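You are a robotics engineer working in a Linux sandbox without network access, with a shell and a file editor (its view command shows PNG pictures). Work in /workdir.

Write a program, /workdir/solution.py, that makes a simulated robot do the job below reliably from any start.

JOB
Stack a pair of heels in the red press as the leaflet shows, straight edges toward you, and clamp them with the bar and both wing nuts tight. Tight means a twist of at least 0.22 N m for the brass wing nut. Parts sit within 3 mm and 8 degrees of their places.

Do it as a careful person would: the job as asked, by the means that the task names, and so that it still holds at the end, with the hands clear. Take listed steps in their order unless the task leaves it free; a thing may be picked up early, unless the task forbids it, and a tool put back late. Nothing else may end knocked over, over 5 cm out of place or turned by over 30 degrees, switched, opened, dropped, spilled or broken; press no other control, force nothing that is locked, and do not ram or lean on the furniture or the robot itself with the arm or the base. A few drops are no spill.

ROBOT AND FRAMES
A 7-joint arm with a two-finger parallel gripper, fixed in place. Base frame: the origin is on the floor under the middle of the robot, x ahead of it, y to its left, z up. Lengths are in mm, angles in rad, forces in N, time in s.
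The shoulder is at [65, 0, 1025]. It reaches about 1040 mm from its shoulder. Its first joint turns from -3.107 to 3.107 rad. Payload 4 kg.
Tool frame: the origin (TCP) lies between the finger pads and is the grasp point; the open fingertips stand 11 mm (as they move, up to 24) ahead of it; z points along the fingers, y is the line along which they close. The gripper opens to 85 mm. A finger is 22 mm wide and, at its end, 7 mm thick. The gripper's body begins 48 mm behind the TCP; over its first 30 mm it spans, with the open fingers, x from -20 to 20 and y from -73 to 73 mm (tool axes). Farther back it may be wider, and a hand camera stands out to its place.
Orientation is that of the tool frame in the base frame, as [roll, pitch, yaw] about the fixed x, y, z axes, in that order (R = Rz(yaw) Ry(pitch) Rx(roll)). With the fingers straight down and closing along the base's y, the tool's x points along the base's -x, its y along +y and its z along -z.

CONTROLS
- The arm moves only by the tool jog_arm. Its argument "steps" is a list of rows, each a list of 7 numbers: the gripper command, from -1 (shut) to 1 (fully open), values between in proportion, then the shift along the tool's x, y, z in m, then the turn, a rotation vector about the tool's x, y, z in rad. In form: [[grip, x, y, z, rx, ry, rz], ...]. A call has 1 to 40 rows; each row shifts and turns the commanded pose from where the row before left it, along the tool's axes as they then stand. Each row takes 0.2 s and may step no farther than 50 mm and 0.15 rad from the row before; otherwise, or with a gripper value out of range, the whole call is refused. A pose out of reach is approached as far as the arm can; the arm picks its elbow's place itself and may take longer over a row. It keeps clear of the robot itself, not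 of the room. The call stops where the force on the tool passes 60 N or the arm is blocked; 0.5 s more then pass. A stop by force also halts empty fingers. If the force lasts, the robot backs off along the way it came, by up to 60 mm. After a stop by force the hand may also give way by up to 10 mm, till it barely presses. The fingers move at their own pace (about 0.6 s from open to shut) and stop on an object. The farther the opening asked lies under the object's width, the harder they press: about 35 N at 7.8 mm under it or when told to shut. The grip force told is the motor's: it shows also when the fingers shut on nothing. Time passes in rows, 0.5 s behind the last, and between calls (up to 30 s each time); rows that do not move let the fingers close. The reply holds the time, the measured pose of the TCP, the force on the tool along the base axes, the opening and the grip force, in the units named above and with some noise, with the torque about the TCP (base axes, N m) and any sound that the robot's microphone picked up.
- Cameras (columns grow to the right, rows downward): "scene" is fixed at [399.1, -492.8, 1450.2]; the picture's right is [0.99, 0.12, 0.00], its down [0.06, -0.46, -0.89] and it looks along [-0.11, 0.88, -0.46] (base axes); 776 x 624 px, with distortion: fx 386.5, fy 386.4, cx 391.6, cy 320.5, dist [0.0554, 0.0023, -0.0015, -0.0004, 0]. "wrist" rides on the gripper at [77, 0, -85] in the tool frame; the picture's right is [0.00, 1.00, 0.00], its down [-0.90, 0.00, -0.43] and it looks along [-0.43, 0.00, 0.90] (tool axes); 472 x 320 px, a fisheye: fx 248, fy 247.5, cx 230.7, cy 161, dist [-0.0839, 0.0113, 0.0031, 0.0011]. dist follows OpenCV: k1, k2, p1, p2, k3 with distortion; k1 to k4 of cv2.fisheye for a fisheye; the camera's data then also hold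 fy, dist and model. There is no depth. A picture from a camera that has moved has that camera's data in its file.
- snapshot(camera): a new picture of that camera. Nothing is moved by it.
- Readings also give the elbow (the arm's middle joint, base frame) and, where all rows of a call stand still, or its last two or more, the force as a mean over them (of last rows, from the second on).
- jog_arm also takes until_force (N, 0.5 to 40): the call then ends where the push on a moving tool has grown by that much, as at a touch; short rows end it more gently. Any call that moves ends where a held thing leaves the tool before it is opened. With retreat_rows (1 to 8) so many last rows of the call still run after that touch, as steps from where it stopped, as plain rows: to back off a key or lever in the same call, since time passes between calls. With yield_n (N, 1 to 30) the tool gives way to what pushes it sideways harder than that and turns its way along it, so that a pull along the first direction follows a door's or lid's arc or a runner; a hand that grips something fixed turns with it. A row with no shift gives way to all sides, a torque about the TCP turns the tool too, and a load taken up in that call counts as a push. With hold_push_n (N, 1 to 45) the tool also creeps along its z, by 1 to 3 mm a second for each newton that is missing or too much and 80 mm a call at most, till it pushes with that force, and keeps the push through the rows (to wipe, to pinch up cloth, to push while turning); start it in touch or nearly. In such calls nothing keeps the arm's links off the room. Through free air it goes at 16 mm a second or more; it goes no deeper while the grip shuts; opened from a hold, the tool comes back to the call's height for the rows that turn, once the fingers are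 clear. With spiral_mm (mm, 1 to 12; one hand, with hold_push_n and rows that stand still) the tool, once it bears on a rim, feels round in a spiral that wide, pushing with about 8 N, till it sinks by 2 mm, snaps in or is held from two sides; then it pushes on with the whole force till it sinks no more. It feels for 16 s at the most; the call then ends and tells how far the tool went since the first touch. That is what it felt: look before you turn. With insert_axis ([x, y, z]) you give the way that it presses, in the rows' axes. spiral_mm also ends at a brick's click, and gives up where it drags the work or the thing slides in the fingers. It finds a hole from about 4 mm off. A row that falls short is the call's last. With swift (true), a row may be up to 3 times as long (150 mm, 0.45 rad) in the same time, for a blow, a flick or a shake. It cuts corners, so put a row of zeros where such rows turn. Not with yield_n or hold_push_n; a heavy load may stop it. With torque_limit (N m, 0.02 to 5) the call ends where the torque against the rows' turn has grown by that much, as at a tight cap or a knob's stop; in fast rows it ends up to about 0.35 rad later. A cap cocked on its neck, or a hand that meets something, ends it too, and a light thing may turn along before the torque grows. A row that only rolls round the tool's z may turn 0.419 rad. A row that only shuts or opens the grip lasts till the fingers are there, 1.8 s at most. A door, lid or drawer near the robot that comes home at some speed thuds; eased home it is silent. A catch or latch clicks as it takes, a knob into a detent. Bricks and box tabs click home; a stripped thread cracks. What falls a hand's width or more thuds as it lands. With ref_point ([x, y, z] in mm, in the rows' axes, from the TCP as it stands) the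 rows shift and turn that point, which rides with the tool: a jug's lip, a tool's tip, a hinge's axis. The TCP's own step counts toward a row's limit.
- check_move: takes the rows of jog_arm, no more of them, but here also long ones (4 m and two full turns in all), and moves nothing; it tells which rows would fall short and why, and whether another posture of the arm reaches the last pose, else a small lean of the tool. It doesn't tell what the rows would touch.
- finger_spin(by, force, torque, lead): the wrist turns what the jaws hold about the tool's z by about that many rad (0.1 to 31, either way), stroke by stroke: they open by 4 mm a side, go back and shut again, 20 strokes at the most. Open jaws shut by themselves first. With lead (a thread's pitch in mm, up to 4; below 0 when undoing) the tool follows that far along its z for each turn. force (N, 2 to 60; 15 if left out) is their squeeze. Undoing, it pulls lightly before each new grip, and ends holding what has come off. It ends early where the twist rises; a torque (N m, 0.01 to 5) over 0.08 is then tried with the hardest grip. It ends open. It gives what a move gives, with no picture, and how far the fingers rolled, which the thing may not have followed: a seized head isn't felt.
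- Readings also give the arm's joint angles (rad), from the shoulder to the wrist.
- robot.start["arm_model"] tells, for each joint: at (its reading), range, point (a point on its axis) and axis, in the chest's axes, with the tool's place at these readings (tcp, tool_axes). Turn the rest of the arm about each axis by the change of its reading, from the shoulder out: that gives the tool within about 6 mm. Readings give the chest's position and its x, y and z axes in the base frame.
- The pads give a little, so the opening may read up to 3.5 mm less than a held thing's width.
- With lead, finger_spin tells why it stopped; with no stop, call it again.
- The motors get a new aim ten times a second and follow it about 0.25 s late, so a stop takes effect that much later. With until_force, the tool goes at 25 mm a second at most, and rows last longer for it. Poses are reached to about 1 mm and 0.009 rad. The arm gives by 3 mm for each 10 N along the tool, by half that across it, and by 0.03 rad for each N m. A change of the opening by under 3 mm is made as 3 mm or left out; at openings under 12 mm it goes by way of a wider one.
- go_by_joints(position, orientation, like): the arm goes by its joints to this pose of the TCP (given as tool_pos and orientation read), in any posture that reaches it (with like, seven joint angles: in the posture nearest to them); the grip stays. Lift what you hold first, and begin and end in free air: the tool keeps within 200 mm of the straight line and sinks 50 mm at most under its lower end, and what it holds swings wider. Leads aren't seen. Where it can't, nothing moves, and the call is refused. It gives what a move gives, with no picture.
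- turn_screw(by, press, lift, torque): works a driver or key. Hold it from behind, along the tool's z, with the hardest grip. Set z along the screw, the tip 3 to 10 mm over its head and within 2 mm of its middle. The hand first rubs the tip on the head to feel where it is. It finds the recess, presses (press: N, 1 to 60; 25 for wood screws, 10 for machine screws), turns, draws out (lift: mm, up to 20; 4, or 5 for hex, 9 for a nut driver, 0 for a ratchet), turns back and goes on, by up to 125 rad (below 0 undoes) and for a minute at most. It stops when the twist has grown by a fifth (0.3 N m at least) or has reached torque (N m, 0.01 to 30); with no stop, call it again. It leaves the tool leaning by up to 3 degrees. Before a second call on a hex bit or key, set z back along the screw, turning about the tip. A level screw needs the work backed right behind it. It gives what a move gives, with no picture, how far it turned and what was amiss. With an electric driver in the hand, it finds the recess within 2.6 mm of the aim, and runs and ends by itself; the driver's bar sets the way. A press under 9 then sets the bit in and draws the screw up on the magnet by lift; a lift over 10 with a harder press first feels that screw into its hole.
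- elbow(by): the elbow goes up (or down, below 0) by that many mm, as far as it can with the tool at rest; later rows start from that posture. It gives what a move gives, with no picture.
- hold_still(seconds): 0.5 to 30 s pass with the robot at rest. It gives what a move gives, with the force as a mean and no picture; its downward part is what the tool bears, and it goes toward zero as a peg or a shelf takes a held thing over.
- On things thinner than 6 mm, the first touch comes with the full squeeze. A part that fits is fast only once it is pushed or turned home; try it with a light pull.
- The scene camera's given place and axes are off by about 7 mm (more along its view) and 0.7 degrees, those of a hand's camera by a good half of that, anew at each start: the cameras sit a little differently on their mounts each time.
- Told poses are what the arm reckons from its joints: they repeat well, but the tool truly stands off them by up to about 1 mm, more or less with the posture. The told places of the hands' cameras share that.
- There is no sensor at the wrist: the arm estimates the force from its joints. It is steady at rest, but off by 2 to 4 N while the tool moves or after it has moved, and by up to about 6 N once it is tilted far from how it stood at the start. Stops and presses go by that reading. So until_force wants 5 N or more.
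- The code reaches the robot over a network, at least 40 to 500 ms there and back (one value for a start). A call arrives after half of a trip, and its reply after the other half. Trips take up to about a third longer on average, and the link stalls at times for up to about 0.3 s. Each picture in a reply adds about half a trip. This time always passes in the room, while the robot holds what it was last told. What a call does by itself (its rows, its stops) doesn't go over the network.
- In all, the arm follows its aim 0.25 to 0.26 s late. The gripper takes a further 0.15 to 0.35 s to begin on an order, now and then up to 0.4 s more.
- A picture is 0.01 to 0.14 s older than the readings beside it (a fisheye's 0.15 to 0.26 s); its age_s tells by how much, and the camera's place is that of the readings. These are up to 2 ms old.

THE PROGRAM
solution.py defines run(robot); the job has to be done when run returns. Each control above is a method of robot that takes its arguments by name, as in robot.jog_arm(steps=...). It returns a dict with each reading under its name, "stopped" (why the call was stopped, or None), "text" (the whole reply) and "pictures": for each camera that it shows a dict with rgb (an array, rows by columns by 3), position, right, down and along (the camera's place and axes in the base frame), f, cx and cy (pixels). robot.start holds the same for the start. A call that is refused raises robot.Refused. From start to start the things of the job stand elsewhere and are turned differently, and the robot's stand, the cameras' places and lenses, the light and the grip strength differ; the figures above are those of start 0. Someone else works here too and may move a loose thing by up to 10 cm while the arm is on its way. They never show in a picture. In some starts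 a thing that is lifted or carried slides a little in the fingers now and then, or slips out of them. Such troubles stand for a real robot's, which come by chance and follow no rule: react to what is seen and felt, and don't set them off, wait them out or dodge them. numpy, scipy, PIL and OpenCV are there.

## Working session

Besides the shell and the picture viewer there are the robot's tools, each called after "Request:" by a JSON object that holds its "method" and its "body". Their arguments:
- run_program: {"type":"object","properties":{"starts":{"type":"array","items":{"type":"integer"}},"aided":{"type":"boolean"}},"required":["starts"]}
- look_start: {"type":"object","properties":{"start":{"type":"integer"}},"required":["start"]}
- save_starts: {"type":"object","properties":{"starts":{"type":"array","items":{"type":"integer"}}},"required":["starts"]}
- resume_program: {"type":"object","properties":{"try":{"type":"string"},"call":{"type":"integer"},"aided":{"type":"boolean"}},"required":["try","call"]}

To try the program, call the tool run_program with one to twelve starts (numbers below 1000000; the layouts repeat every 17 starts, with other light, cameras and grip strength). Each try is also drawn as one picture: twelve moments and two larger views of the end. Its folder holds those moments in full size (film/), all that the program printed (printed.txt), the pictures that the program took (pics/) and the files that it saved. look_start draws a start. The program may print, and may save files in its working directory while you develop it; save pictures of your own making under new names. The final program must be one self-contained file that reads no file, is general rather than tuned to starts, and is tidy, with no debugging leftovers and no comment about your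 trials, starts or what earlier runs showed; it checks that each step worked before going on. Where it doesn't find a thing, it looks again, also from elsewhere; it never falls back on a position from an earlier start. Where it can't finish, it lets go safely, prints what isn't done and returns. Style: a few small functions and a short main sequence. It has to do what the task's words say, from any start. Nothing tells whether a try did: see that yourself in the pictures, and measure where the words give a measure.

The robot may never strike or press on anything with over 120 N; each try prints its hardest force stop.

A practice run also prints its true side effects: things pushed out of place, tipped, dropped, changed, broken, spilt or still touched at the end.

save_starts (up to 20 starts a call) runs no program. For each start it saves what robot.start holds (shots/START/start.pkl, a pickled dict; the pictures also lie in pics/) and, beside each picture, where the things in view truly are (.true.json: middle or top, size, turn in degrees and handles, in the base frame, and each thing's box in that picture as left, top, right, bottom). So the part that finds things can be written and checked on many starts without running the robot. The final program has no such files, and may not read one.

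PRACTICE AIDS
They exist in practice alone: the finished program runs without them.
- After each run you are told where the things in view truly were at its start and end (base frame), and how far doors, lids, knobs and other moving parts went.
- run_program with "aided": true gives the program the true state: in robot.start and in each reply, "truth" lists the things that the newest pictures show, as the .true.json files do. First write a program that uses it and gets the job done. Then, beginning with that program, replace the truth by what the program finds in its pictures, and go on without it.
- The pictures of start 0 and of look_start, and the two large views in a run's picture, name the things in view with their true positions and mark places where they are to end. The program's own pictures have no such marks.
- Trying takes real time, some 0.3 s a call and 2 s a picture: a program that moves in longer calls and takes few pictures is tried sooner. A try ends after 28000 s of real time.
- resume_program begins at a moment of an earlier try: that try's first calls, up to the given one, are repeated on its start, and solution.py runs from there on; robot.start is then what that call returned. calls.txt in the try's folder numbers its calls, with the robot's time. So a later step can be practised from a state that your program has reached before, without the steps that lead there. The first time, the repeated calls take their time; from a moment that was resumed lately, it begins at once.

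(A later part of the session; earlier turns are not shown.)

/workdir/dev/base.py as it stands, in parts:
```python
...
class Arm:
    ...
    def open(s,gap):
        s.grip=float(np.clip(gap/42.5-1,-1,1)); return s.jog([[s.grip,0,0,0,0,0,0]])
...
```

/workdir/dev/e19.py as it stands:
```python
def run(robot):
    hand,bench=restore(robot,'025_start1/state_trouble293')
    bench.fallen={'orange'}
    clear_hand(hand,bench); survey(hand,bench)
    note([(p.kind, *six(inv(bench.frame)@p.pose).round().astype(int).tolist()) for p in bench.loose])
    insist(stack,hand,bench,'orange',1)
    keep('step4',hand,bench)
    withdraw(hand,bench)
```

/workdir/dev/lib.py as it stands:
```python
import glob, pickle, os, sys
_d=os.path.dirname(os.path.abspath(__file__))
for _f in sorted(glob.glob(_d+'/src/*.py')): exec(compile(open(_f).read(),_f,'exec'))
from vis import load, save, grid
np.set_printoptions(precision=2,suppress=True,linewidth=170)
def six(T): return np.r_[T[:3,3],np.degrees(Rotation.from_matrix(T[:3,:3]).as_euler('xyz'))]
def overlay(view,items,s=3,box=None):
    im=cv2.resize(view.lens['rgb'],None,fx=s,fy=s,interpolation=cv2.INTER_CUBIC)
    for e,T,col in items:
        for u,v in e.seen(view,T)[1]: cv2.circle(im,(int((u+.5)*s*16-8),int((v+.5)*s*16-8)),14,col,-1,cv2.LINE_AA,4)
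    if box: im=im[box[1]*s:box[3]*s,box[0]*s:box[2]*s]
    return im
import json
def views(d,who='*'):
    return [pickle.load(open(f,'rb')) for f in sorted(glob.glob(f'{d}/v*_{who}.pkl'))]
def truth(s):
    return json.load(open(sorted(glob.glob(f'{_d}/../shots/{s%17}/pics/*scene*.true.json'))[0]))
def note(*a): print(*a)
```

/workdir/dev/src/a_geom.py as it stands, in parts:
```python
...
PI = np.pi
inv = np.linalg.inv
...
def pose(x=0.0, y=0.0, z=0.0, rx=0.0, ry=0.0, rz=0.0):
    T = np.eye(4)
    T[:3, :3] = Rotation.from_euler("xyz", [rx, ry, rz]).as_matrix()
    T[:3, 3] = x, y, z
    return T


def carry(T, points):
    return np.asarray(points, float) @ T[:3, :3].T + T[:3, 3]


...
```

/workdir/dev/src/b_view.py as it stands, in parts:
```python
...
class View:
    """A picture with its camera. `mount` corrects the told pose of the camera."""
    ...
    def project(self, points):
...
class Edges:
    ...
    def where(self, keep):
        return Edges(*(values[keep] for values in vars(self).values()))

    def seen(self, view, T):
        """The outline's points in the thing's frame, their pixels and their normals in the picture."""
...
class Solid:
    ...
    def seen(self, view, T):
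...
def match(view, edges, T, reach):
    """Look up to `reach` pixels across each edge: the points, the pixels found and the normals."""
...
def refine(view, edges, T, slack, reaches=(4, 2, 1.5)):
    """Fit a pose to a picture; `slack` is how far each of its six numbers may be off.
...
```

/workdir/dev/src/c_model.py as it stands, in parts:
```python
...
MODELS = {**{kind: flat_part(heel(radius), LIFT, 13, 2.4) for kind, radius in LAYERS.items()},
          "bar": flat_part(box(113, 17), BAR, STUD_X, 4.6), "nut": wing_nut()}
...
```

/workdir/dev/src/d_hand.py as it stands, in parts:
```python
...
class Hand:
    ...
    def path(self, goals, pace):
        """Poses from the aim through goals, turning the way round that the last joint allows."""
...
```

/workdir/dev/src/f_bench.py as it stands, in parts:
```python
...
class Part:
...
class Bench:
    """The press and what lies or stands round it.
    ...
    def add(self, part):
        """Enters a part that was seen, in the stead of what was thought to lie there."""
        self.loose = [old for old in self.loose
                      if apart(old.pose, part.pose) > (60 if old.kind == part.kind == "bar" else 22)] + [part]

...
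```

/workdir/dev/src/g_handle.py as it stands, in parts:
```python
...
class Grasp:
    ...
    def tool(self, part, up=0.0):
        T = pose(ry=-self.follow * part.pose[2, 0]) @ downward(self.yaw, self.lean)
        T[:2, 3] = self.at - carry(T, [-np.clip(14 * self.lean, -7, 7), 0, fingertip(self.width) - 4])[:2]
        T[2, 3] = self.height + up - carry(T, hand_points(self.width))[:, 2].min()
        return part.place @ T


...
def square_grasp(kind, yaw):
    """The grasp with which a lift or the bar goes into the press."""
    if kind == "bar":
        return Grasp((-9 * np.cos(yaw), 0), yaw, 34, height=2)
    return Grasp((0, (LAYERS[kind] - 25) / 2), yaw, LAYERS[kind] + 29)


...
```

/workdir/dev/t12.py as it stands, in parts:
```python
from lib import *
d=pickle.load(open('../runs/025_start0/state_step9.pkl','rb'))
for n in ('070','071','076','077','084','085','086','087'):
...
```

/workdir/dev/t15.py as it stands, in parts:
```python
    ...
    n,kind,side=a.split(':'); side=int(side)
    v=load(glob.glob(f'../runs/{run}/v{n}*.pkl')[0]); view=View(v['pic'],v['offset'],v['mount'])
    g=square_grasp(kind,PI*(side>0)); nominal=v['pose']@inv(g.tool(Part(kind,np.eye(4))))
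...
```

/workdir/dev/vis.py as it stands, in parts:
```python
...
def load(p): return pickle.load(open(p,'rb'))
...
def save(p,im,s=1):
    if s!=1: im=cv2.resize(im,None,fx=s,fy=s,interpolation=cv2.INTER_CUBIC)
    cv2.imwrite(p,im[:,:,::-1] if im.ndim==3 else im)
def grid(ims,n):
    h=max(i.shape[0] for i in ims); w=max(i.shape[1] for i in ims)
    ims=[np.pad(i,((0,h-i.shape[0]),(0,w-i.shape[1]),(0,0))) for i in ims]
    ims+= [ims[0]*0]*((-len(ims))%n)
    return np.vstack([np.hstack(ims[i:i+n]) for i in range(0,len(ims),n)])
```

View /tmp/a.png

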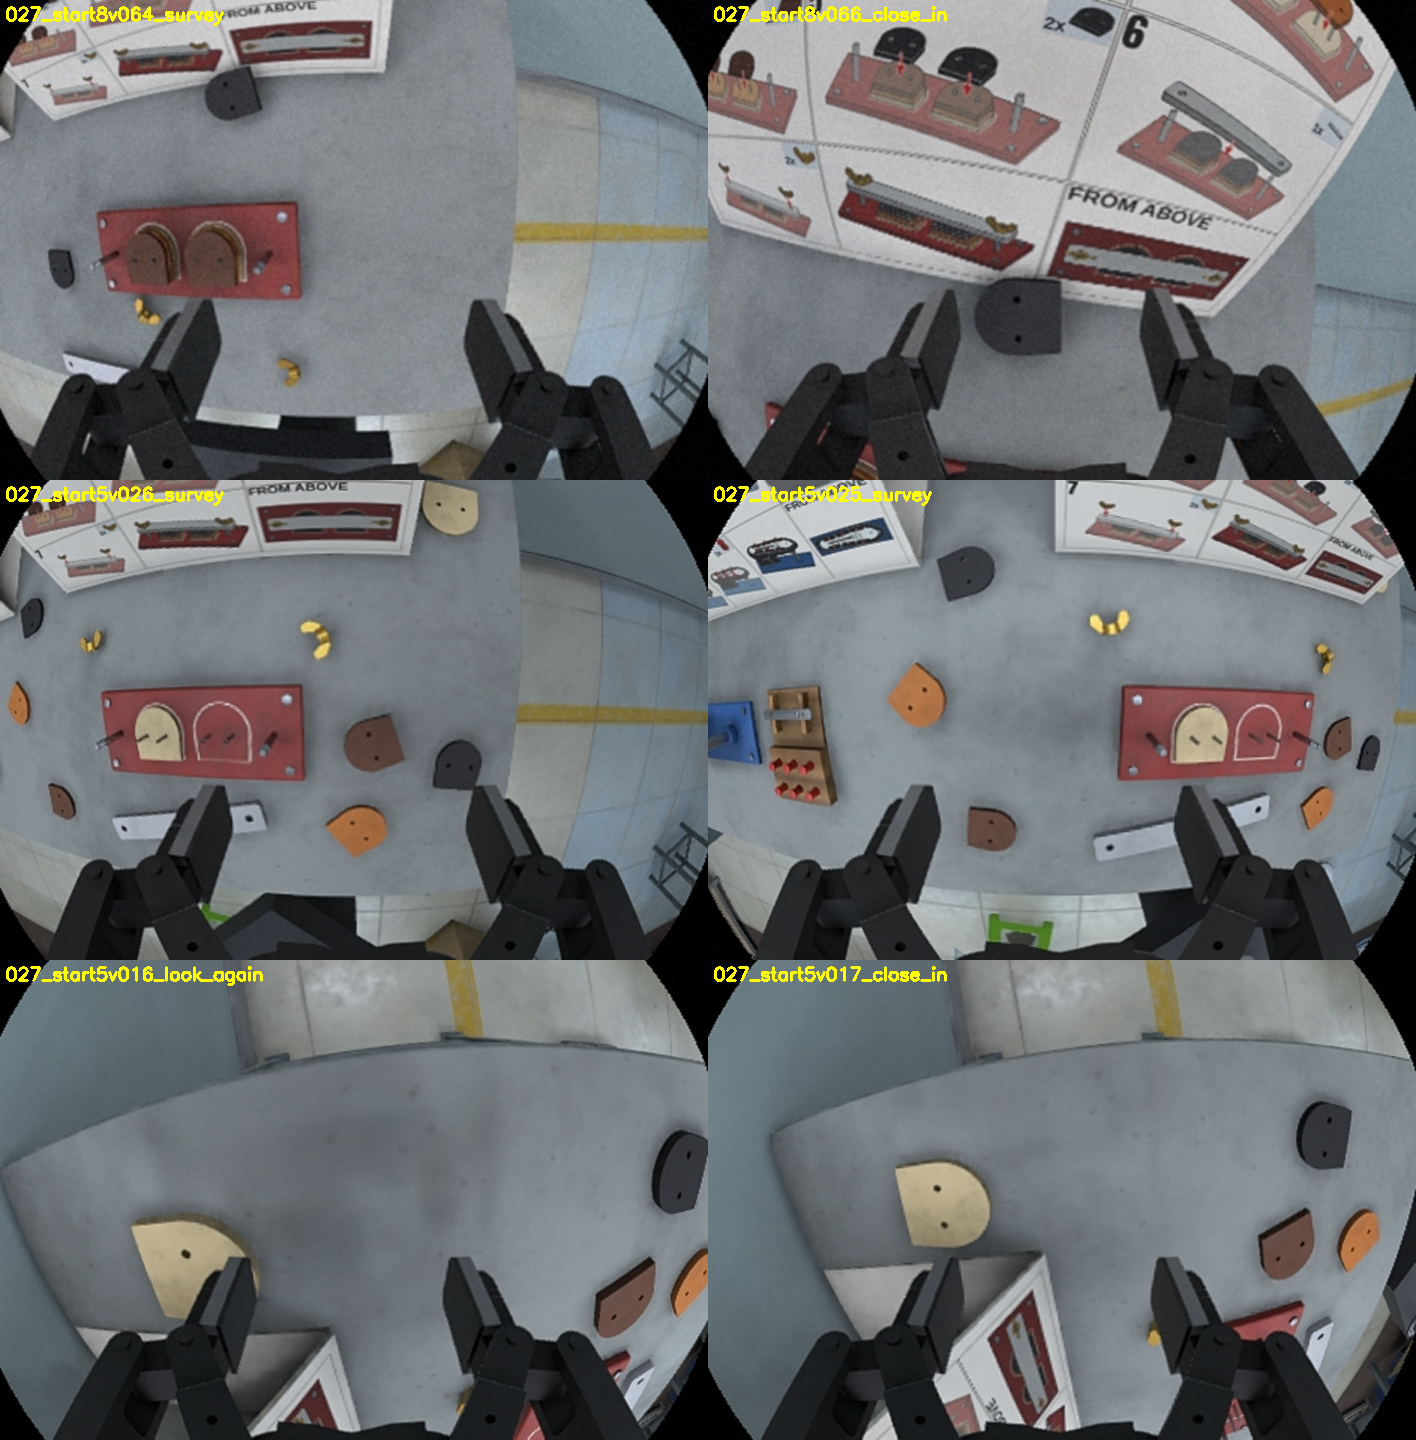

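```bash
cd /workdir/dev && ls ../runs/027_start4/v* | sed -n 92,125p | sed 's/.*\///' | tr '\n' ' '; echo; ls ../runs/027_start3/v* | sed -n 55,90p | sed 's/.*\///' | tr '\n' ' '; echo; grep -v -e stroke ../runs/027_start4/printed.txt | sed -n '/step9/,/step10/p' | cut -c1-130;  grep -v -e stroke ../runs/027_start3/printed.txt | sed -n '/step9/,/step12/p' | cut -c1-130
```

```text
v092_close_in.pkl v093_close_in.pkl v094_look_again.pkl v095_look_again.pkl v096_close_in.pkl v097_look_again.pkl v098_look_again.pkl v099_close_in.pkl v100_close_in.pkl v101_look_again.pkl v102_look_again.pkl v103_close_in.pkl v104_look_again.pkl v105_look_again.pkl v106_close_in.pkl v107_close_in.pkl v108_look_again.pkl v109_look_again.pkl v110_close_in.pkl v111_close_in.pkl v112_look_again.pkl v113_look_again.pkl v114_close_in.pkl v115_close_in.pkl v116_look_again.pkl v117_look_again.pkl v118_close_in.pkl v119_look_again.pkl v120_line_up.pkl v121_line_up.pkl v122_see_nut.pkl v123_see_nut.pkl v124_close_in.pkl v125_look_again.pkl 
v055_line_up.pkl v056_line_up.pkl v057_line_up.pkl v058_close_in.pkl v059_look_again.pkl v060_look_again.pkl v061_close_in.pkl v062_look_again.pkl v063_look_again.pkl v064_close_in.pkl v065_close_in.pkl v066_look_again.pkl v067_look_again.pkl v068_close_in.pkl v069_look_again.pkl v070_line_up.pkl v071_line_up.pkl v072_line_up.pkl v073_line_up.pkl v074_see_nut.pkl v075_see_nut.pkl v076_survey.pkl v077_survey.pkl v078_survey.pkl v079_survey.pkl v080_close_in.pkl v081_close_in.pkl v082_look_again.pkl v083_line_up.pkl v084_line_up.pkl v085_line_up.pkl v086_line_up.pkl v087_line_up.pkl v088_see_nut.pkl v089_see_nut.pkl v090_see_nut.pkl 
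KEEP step9 439 695.8
not workable nut [269.65  58.9    8.47  90.29   1.18 -50.89]
shift nut yaw 4.71 w 38 lean 0 [ 26.32 -61.92] [  30. -100.] -1.05
near nut 0.62 [-0.43  0.06  0.19 -0.27  3.11  8.8 ]
near nut 0.43 [ 0.31  0.25 -0.57  0.2  -1.13 -4.28]
rolled on
shift nut yaw 4.71 w 38 lean 0 [ 27.01 -61.6 ] [  30. -100.] 1.05
near nut 0.62 [ 0.67  0.18  0.32 -0.08 -1.69 -1.01]
near nut 0.55 [-0.3   0.12 -0.29  0.06  2.56  2.51]
took nut level -0.01 gap 38.1 38 at [ 26. -52.   9.  90.   1.   5.] 742.9
not workable nut [ 19.8  -97.79   7.92  87.74 -22.49  63.88]
shift nut yaw 4.71 w 38 lean 0 [  28.7  -102.32] [  30. -100.] -2.09
near nut 0.86 [ 0.14  0.23 -0.01  1.33  1.09 -0.05]
near nut 0.73 [ 0.29  0.2   0.22  0.52 -0.48 -1.26]
took nut level 1.01 gap 38.1 38 at [ 21. -98.   8.  90. -20.  67.] 780.1
near nut 0.86 [ 0.74 -1.36 -0.39 -3.59 -4.11 -0.1 ]
near nut 0.75 [-0.12 -0.66  0.03 -1.62  0.21 -1.14]
took nut level 0.44 gap 38.1 38 at [ 40. -93.   8.  90. -21. -59.] 811.5
stand [180. -65.] 0 [ -0.51  -1.11   2.77  21.37  -2.43 -81.42] 820.9
not there nut
shift nut yaw 4.71 w 38 lean 0 [261.83  52.73] [240.  40.] -0.52
near nut 0.88 [-0.77  0.03  0.2   1.74  3.49 11.35]
near nut 0.82 [ 0.32  0.25  0.17 -0.08 -0.22 -0.41]
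took nut level 1.15 gap 38.1 38 at [269.  58.   8.  90.   0. -51.] 849.2
not there nut
near nut 0.85 [-0.14 -1.02 -0.51 -1.46 -1.05 -1.85]
near nut 0.78 [-0.32 -0.21  0.35 -0.38  0.54 -0.77]
took nut level 0.46 gap 38.1 38 at [251.  46.   8.  90. -21. -79.] 881.6
stand [180. -65.] 0 [  0.01  -0.61  13.43  21.21  -2.9  -81.16] 889.0
not there nut
near nut 0.85 [ 0.21 -0.35  0.15  1.07 -0.64  2.1 ]
near nut 0.76 [-0.01  0.04  0.43  0.25 -0.89  1.68]
took nut level 0.06 gap 38.1 38 at [160. -81.   8.  90.  20. -92.] 915.9
stand [180. -65.] 0 [  0.22   0.39  17.69  20.84   2.59 -98.17] 922.6
near nut 0.88 [-0.25  0.13 -0.03  0.    0.   -0.46]
took nut level 0.48 gap 16.7 17.0 at [186. -64.  -0.   0.   0. -78.] 942.7
 line_up 0.73 slip [-0.14  0.41 -0.41 -0.12  1.63  0.47] off [-0.41  1.37 21.67  0.05  1.75  0.11] lag [-0.6  -0.78]
 line_up 0.75 slip [-0.32  0.61 -0.46 -0.06  1.3   0.42] off [ 0.05  0.17 12.2  -0.01 -0.18  0.08] lag [-0.85 -0.73]
touch [-0.23  0.18  7.9  -0.01 -0.18  0.08] [0.702, 0.723, -0.475, 1.655, 0.44, 0.878, 0.983]
wound [   0.14   -0.28    7.3     0.09   -0.24 -114.79] [0.986, 0.677, 0.03, 1.639, -0.044, 0.853, -0.592] [0.3, -0.05, 0.19] None
caught [   0.1    -0.35    7.41    0.09   -0.42 -114.91] [-3.3, -1.9, -6.0] 960.2
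KEEP step10 600 962.7
KEEP step9 267 504.4
near nut 0.82 [ 1.    0.25  0.45 -0.85 -6.35 12.95]
near nut 0.83 [  2.55  -0.76  -0.44  -0.07   1.62 -19.64]
rolled on
near nut 0.79 [-0.7   0.07 -0.32  0.26  1.92 -0.82]
near nut 0.81 [ 0.41 -0.45  0.18 -0.7  -1.69  2.8 ]
took nut level -0.72 gap 37.9 38 at [-193.   20.    8.   90.   20. -165.] 543.9
stand [-180.  -65.] 3.14 [ 0.62 -0.39  2.59 21.12  0.97 82.42] 556.0
not there nut
near nut 0.78 [ 0.3   0.11 -0.39  0.18  1.05 -5.1 ]
near nut 0.77 [ 0.26  0.13  0.72 -0.02 -2.69  6.69]
took nut level -1.6 gap 37.9 38 at [267.  10.   9.  90.  -0.  80.] 598.8
stand [180. -65.] 0 [ -0.26  -0.25   3.25  21.42  -4.13 -87.33] 612.8
near nut 0.89 [-1.47 -0.17 -0.03  0.    0.    0.9 ]
took nut level -0.96 gap 16.8 17.0 at [184. -66.  -0.   0.   0. -88.] 638.0
 line_up 0.76 slip [ 1.77  0.56 -0.15 -0.05 -0.08 -0.59] off [ 1.25 -0.19 21.23 -0.17 -0.19 -0.81] lag [ 0.16 -0.07]
 line_up 0.8 slip [ 1.69  0.44 -0.06  0.6   0.49 -0.56] off [-0.69 -0.21 11.2   0.61  0.37  0.01] lag [ 0.7  -0.39]
 line_up 0.75 slip [ 1.53  0.43 -0.11  0.44 -0.15 -0.41] off [ 0.9  -0.22 11.38 -0.12 -0.79  0.18] lag [0.31 0.19]
 line_up 0.8 slip [ 1.52  0.51 -0.07  0.25  0.67 -0.46] off [-0.33  0.27 10.69 -0.32  0.72  0.11] lag [ 0.15 -0.22]
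touch [-0.36 -0.13  6.79 -0.26  0.77  0.11] [0.616, 0.756, -0.588, 1.649, 0.497, 0.904, 0.976]
wound [  -0.18   -0.7     6.29   -0.15    0.78 -114.88] [0.939, 0.66, -0.047, 1.686, 0.031, 0.789, -0.634] [-0.2, -0.24, -0.05] No
caught [  -0.23   -0.68    6.29   -0.27    0.78 -114.88] [-2.8, 0.9, -2.0] 666.6
KEEP step10 349 669.7
nut -1 0.84 [-95.77   0.02  50.43   0.     0.    60.41] 675.7
nut -1 0.87 [-95.86   0.07  43.89   0.     0.    94.51] 827.7
KEEP step11 416 827.7
start_nut (1,): no nut part was found that can be taken
KEEP trouble416 416 827.7
not there nut
near nut 0.89 [ 0.42  0.01 -0.02  0.    0.    1.03]
took nut level -1.03 gap 16.8 17.0 at [-182.  -66.   -0.    0.    0.   87.] 900.5
 line_up 0.84 slip [ 0.57 -0.32 -0.23  0.61 -0.17 -0.49] off [-0.08 -1.64 23.13  0.37  0.12 -0.36] lag [-0.66 -0.18]
 line_up 0.88 slip [ 0.13 -0.06  0.02  0.58  0.1  -0.72] off [-0.53  0.4  13.45 -0.06  0.78 -0.1 ] lag [-0.45  0.04]
 line_up 0.83 slip [ 0.38 -0.12  0.04  0.63 -0.07 -0.62] off [ 0.49 -0.38 13.25 -0.   -0.08  0.05] lag [-0.47 -0.53]
 line_up 0.82 slip [ 0.1  -0.02 -0.11  0.56  0.02 -0.87] off [-0.49  0.43 13.51 -0.07  0.02 -0.23] lag [-0.41 -0.12]
 line_up 0.87 slip [ 0.31 -0.59 -0.03  0.53  0.02 -0.59] off [ 0.29 -0.39 13.35 -0.1   0.01  0.07] lag [-0.42 -0.16]
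touch [ 0.72 -0.34  6.35  0.01  0.01  0.07] [0.726, 0.656, 0.232, 1.702, -0.208, 0.792, -1.168]
wound [ -0.39  -0.21   5.96  -0.32  -0.39 -81.64] [0.988, 0.719, 0.634, 1.709, -0.515, 0.869, -2.335] [0.05, -0.04, -0.06] None
caught [ -0.34  -0.15   5.96  -0.21  -0.28 -81.64] [-1.5, -1.4, -1.7] 937.0
KEEP step12 468 939.7
```

```bash
cd /workdir/dev && cat > t16.py <<'E'
from lib import *
# crop round a local point: run:view:x:y
ims=[]
for a in sys.argv[1:]:
    run,n,x,y=a.split(':'); d=pickle.load(open(f'../runs/{run}/state_step0.pkl','rb')); b=Bench(d['press'])
    f=glob.glob(f'../runs/{run}/v{n}*.pkl')[0]; v=load(f); view=View(v['pic'],v['offset'],v['mount'])
    u,w=view.project(carry(b.frame,[float(x),float(y),8])).astype(int)
    im=cv2.getRectSubPix(v['pic']['rgb'],(110,90),(float(u),float(w)))
    im=cv2.resize(im,None,fx=3.2,fy=3.2,interpolation=cv2.INTER_CUBIC)
    cv2.putText(im,run[-1]+os.path.basename(f)[:-4],(5,20),0,.6,(255,255,0),2); ims.append(im)
save('/tmp/a.png',grid(ims,4))
E
python3 t16.py 027_start4:106:180:-65 027_start4:107:180:-65 027_start4:114:180:-65 027_start4:118:180:-65 027_start4:093:26:-55 027_start4:094:26:-55 027_start4:095:26:-55 027_start4:110:245:42 027_start3:064:-180:-65 027_start3:076:-180:-65 027_start3:080:-180:-65 027_start3:081:-180:-65
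```

```text
(no output)
```

View /tmp/a.png

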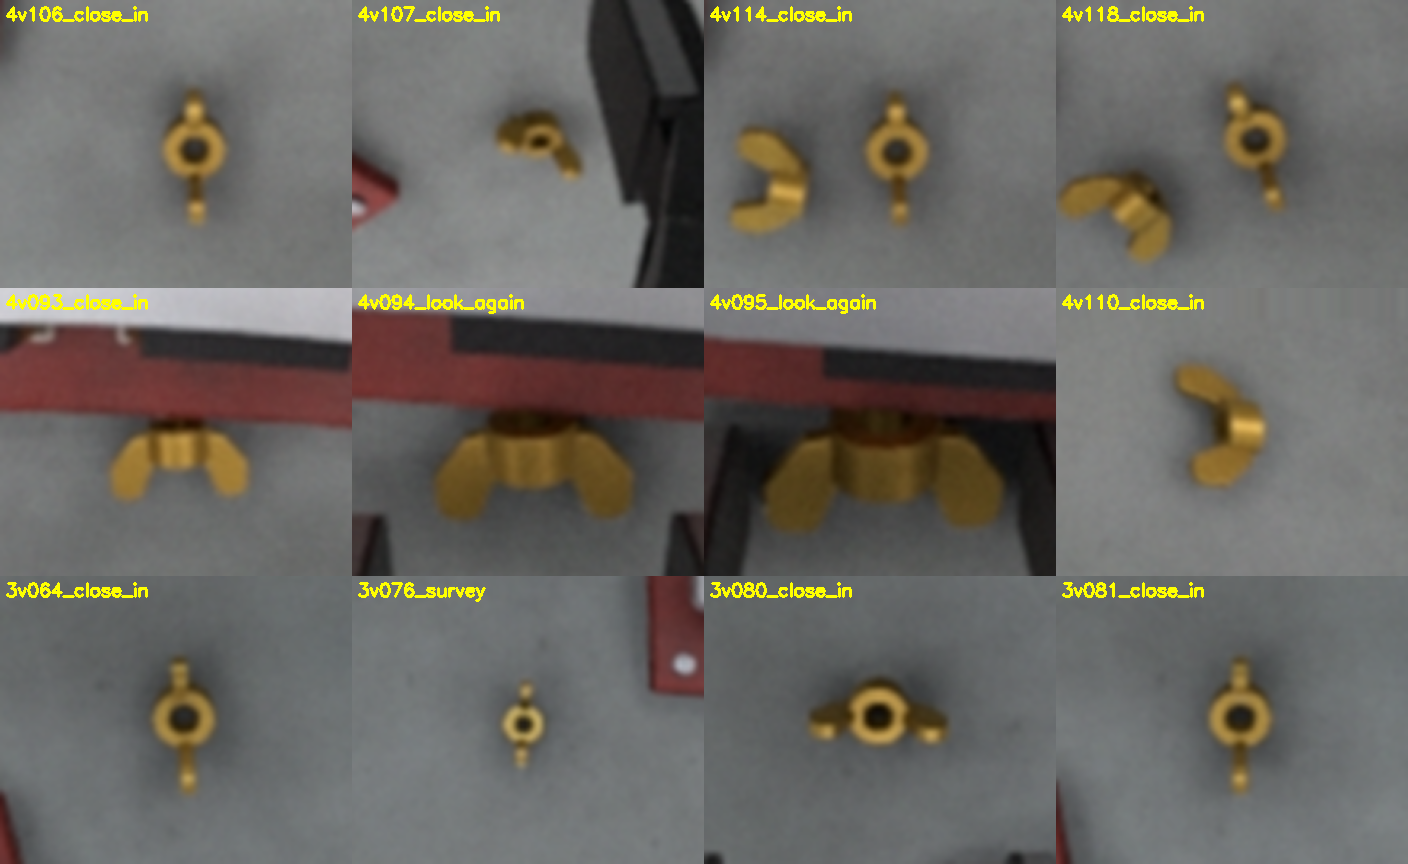

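```bash
cd /workdir/dev && cat > held.py <<'E'
from lib import *
import re
def held_views(runs):
    """(file, kind, side, share, slip, outcome z) for every line_up view"""
    out=[]
    for run in runs:
        fs=sorted(glob.glob(f'../runs/{run}/v*_line_up.pkl')); i=0; step=0; pend=[]
        for l in open(f'../runs/{run}/printed.txt'):
            m=re.match(r'KEEP step(\d+)',l)
            if m: step=int(m.group(1))
            if l.startswith(' line_up'):
                kind=(['cream']*2+['orange']*2+['brown']*2+['black']*2+['bar']+['nut']*6)[step]
                side=-1 if step in(8,9) else 1 if step==11 else (-1,1)[step%2]
                nums=[float(x) for x in re.findall(r'-?\d+\.?\d*',l.replace('line_up',''))]
                out.append(dict(f=fs[i],run=run,kind=kind,side=side,share=nums[0],slip=np.array(nums[1:7]),step=step)); i+=1
    return out
RUNS=['025_start0','025_start1','025_start2']+[f'027_start{s}' for s in (3,4,5,6,7,8)]
E
cat > t17.py <<'E'
from held import *
hv=[h for h in held_views(RUNS) if h['kind']=='black']; seen=set(); ims=[]
for h in hv:
    if (h['run'],h['step']) in seen: continue
    seen.add((h['run'],h['step']))
    v=load(h['f']); view=View(v['pic'],v['offset'],v['mount']); kind='black'
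    nominal=v['pose']@inv(square_grasp(kind,PI*(h['side']>0)).tool(Part(kind,np.eye(4))))
    e=MODELS[kind].edges; e2=e.where((abs(e.points[:,0])>15)|(abs(e.points[:,1])<10))
    res=[]
    for E in (e,e2):
        T,s=max((refine(view,E,nominal@pose(x,0,z),[4,1,4,0.02,0.03,0.05],(4,2,1.5)) for x in (-5,0,5) for z in (-4,0)),key=lambda f:f[1]); res.append((round(float(s),2),six(inv(nominal)@T)[:3]))
    print(h['run'],os.path.basename(h['f'])[:4],h['side'],v['gap'],h['share'],h['slip'][:3],*res[0],*res[1])
    view.lens=dict(view.lens,rgb=np.clip(view.rgb*3.5,0,255).astype(np.uint8))
    ims.append(overlay(view,[(e2,T,(0,255,0))],s=3,box=(170,150,295,275)))
save('/tmp/a.png',grid(ims[:12],4))
E
python3 t17.py
```

```text
025_start0 v046 -1 52.1 0.66 [ 0.05  0.4  -0.16] 0.73 [ 1.88  0.64 -4.13] 0.82 [-0.68  0.47 -0.85]
025_start0 v051 1 52.1 0.59 [-0.87  0.01 -0.23] 0.7 [-3.1   0.01 -3.4 ] 0.73 [-3.19  0.05 -3.44]
025_start2 v046 -1 51.9 0.62 [-0.44  0.23 -0.24] 0.64 [ 1.65  0.18 -2.93] 0.82 [ 1.01  0.19 -2.15]
025_start2 v053 1 51.9 0.68 [ 0.26  0.12 -0.35] 0.7 [-1.77  0.26 -3.09] 0.88 [-1.21  0.25 -2.38]
027_start3 v045 -1 52.8 0.69 [ 0.81  0.69 -0.25] 0.84 [ 2.97  0.84 -2.21] 0.95 [ 2.74  0.8  -1.89]
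027_start3 v051 1 52.4 0.7 [-1.36  0.76 -0.33] 0.8 [-2.62  0.87 -1.44] 0.89 [-2.28  0.91 -1.  ]
027_start4 v074 -1 52.1 0.57 [-0.24  0.5  -0.31] 0.66 [ 4.07  0.68 -5.17] 0.75 [ 1.39  0.56 -1.92]
027_start4 v079 1 52.1 0.24 [-1.51  0.18  0.07] 0.61 [-8.33 -0.2  -6.34] 0.73 [-7.92 -0.14 -5.86]
027_start6 v045 -1 52.4 0.7 [ 1.18  0.43 -0.02] 0.74 [ 2.56  0.6  -2.49] 0.88 [ 1.28  0.56 -0.9 ]
027_start6 v051 1 52.4 0.66 [-0.43  0.05 -0.17] 0.76 [-1.47  0.19 -2.26] 0.88 [-0.68  0.11 -1.18]
027_start7 v046 -1 52.5 0.73 [ 0.82  0.49 -0.31] 0.78 [ 2.59  0.79 -3.18] 0.84 [ 0.56  0.66 -0.7 ]
027_start7 v053 1 52.5 0.68 [ 0.41  0.32 -0.41] 0.84 [-1.4   0.53 -3.27] 0.96 [-1.08  0.48 -2.85]
```

View /tmp/a.png

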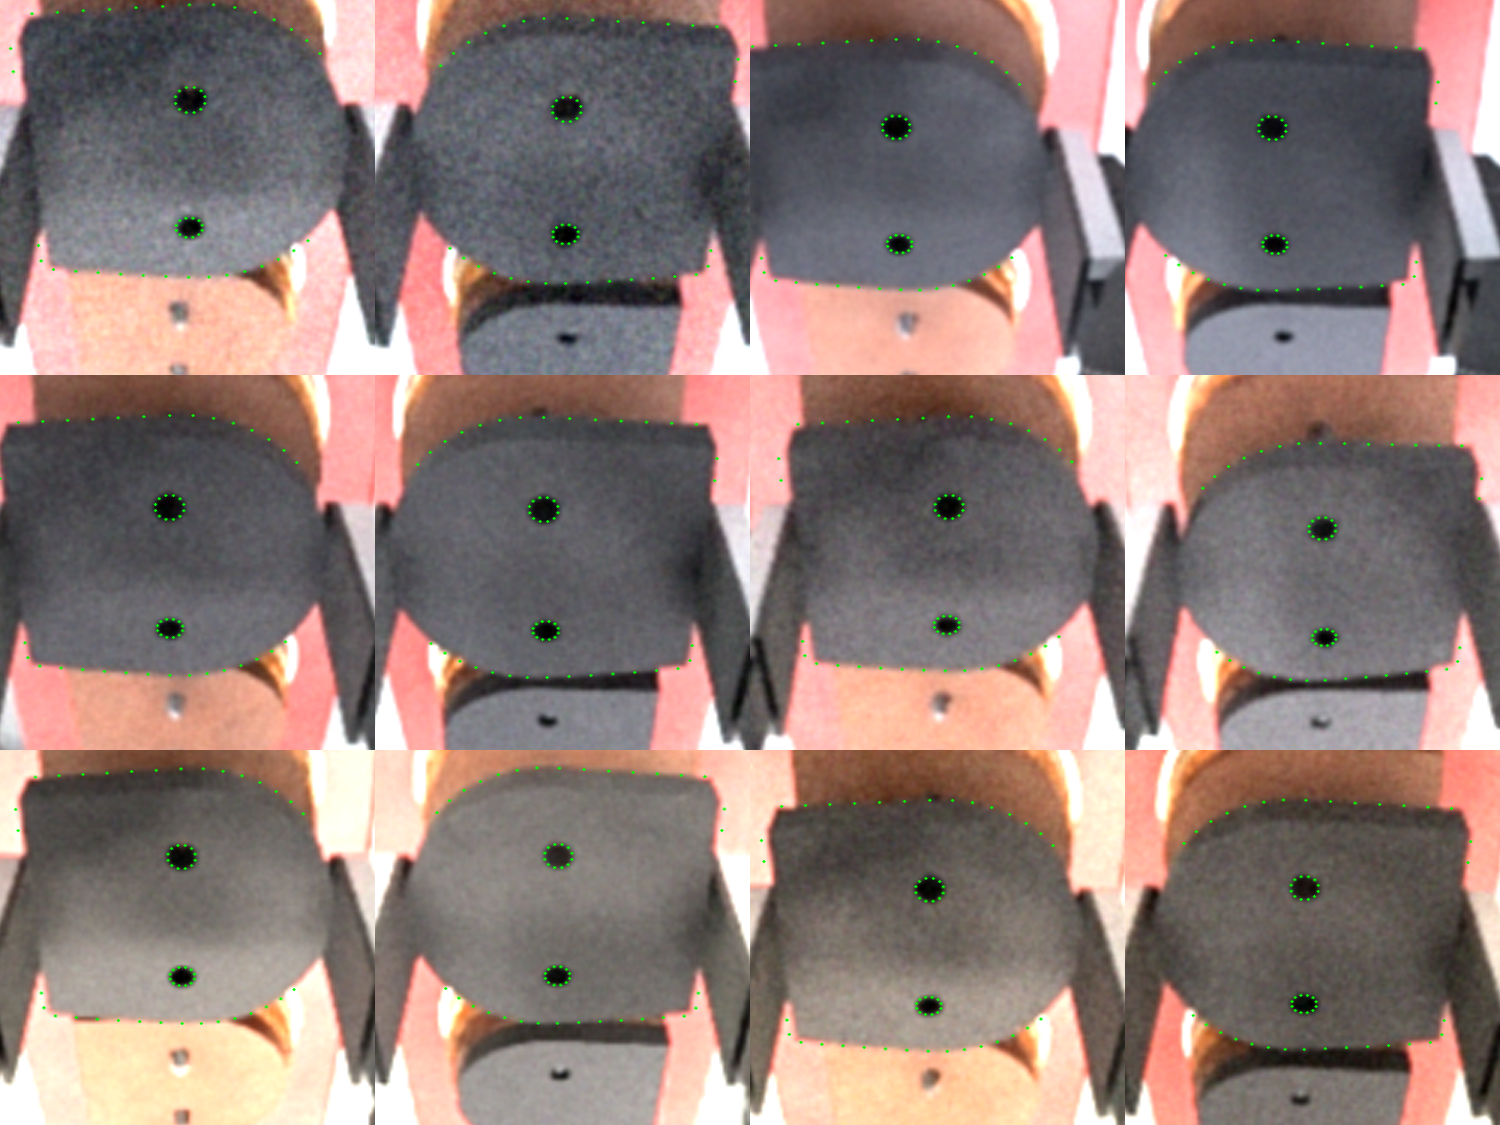

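```bash
cd /workdir/dev && cat > t17.py <<'E'
from held import *
hv=[h for h in held_views(RUNS) if h['kind']=='black']; kind='black'
for name,bulge,cut in (('plain',0,False),('bulge.5',.5,False),('bulge.25',.25,False),('plain cut',0,True),('bulge cut',.5,True)):
  R=[]
  for h in hv:
    v=load(h['f']); view=View(v['pic'],v['offset'],v['mount'])
    nominal=v['pose']@inv(square_grasp(kind,PI*(h['side']>0)).tool(Part(kind,np.eye(4))))
    e=MODELS[kind].edges; k=v['gap']/54.5
    if cut: e=e.where((abs(e.points[:,0])>15)|(abs(e.points[:,1])<10))
    E=replace(e,points=e.points*[1+bulge*(1-k),k,1])
    T,s=max((refine(view,E,nominal@pose(x,0,z),[4,1,4,0.02,0.03,0.05],(4,2,1.5)) for x in (-5,0,5) for z in (-4,0)),key=lambda f:f[1])
    if not 'start4/v079' in h['f']: R.append([s,*six(inv(nominal)@T)[:3]*[-h['side'],1,1]])
    else: sl=(s,six(inv(nominal)@T))
  print(name,np.mean(R,0),np.std(R,0),sl)
E
python3 t17.py
```

```text
plain [ 0.84  0.54  0.43 -0.74] [0.04 0.69 0.3  0.94] (np.float64(0.8108108108108109), array([-6.29, -0.26, -3.89,  0.02, -1.21,  1.2 ]))
bulge.5 [ 0.82  0.99  0.41 -1.36] [0.05 0.64 0.31 0.98] (np.float64(0.8108108108108109), array([-6.87, -0.34, -4.65,  0.07, -1.91,  1.37]))
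bulge.25 [ 0.84  0.77  0.42 -1.05] [0.05 0.71 0.31 0.97] (np.float64(0.8108108108108109), array([-6.64, -0.3 , -4.34,  0.04, -1.53,  1.26]))
plain cut [ 0.92  0.55  0.41 -0.75] [0.04 0.68 0.29 0.92] (np.float64(0.8571428571428571), array([-6.35, -0.23, -3.96,  0.13, -1.14,  1.17]))
bulge cut [ 0.89  1.17  0.38 -1.59] [0.04 0.69 0.3  0.96] (np.float64(0.9107142857142857), array([-7.14, -0.32, -4.94,  0.1 , -1.76,  1.3 ]))
```

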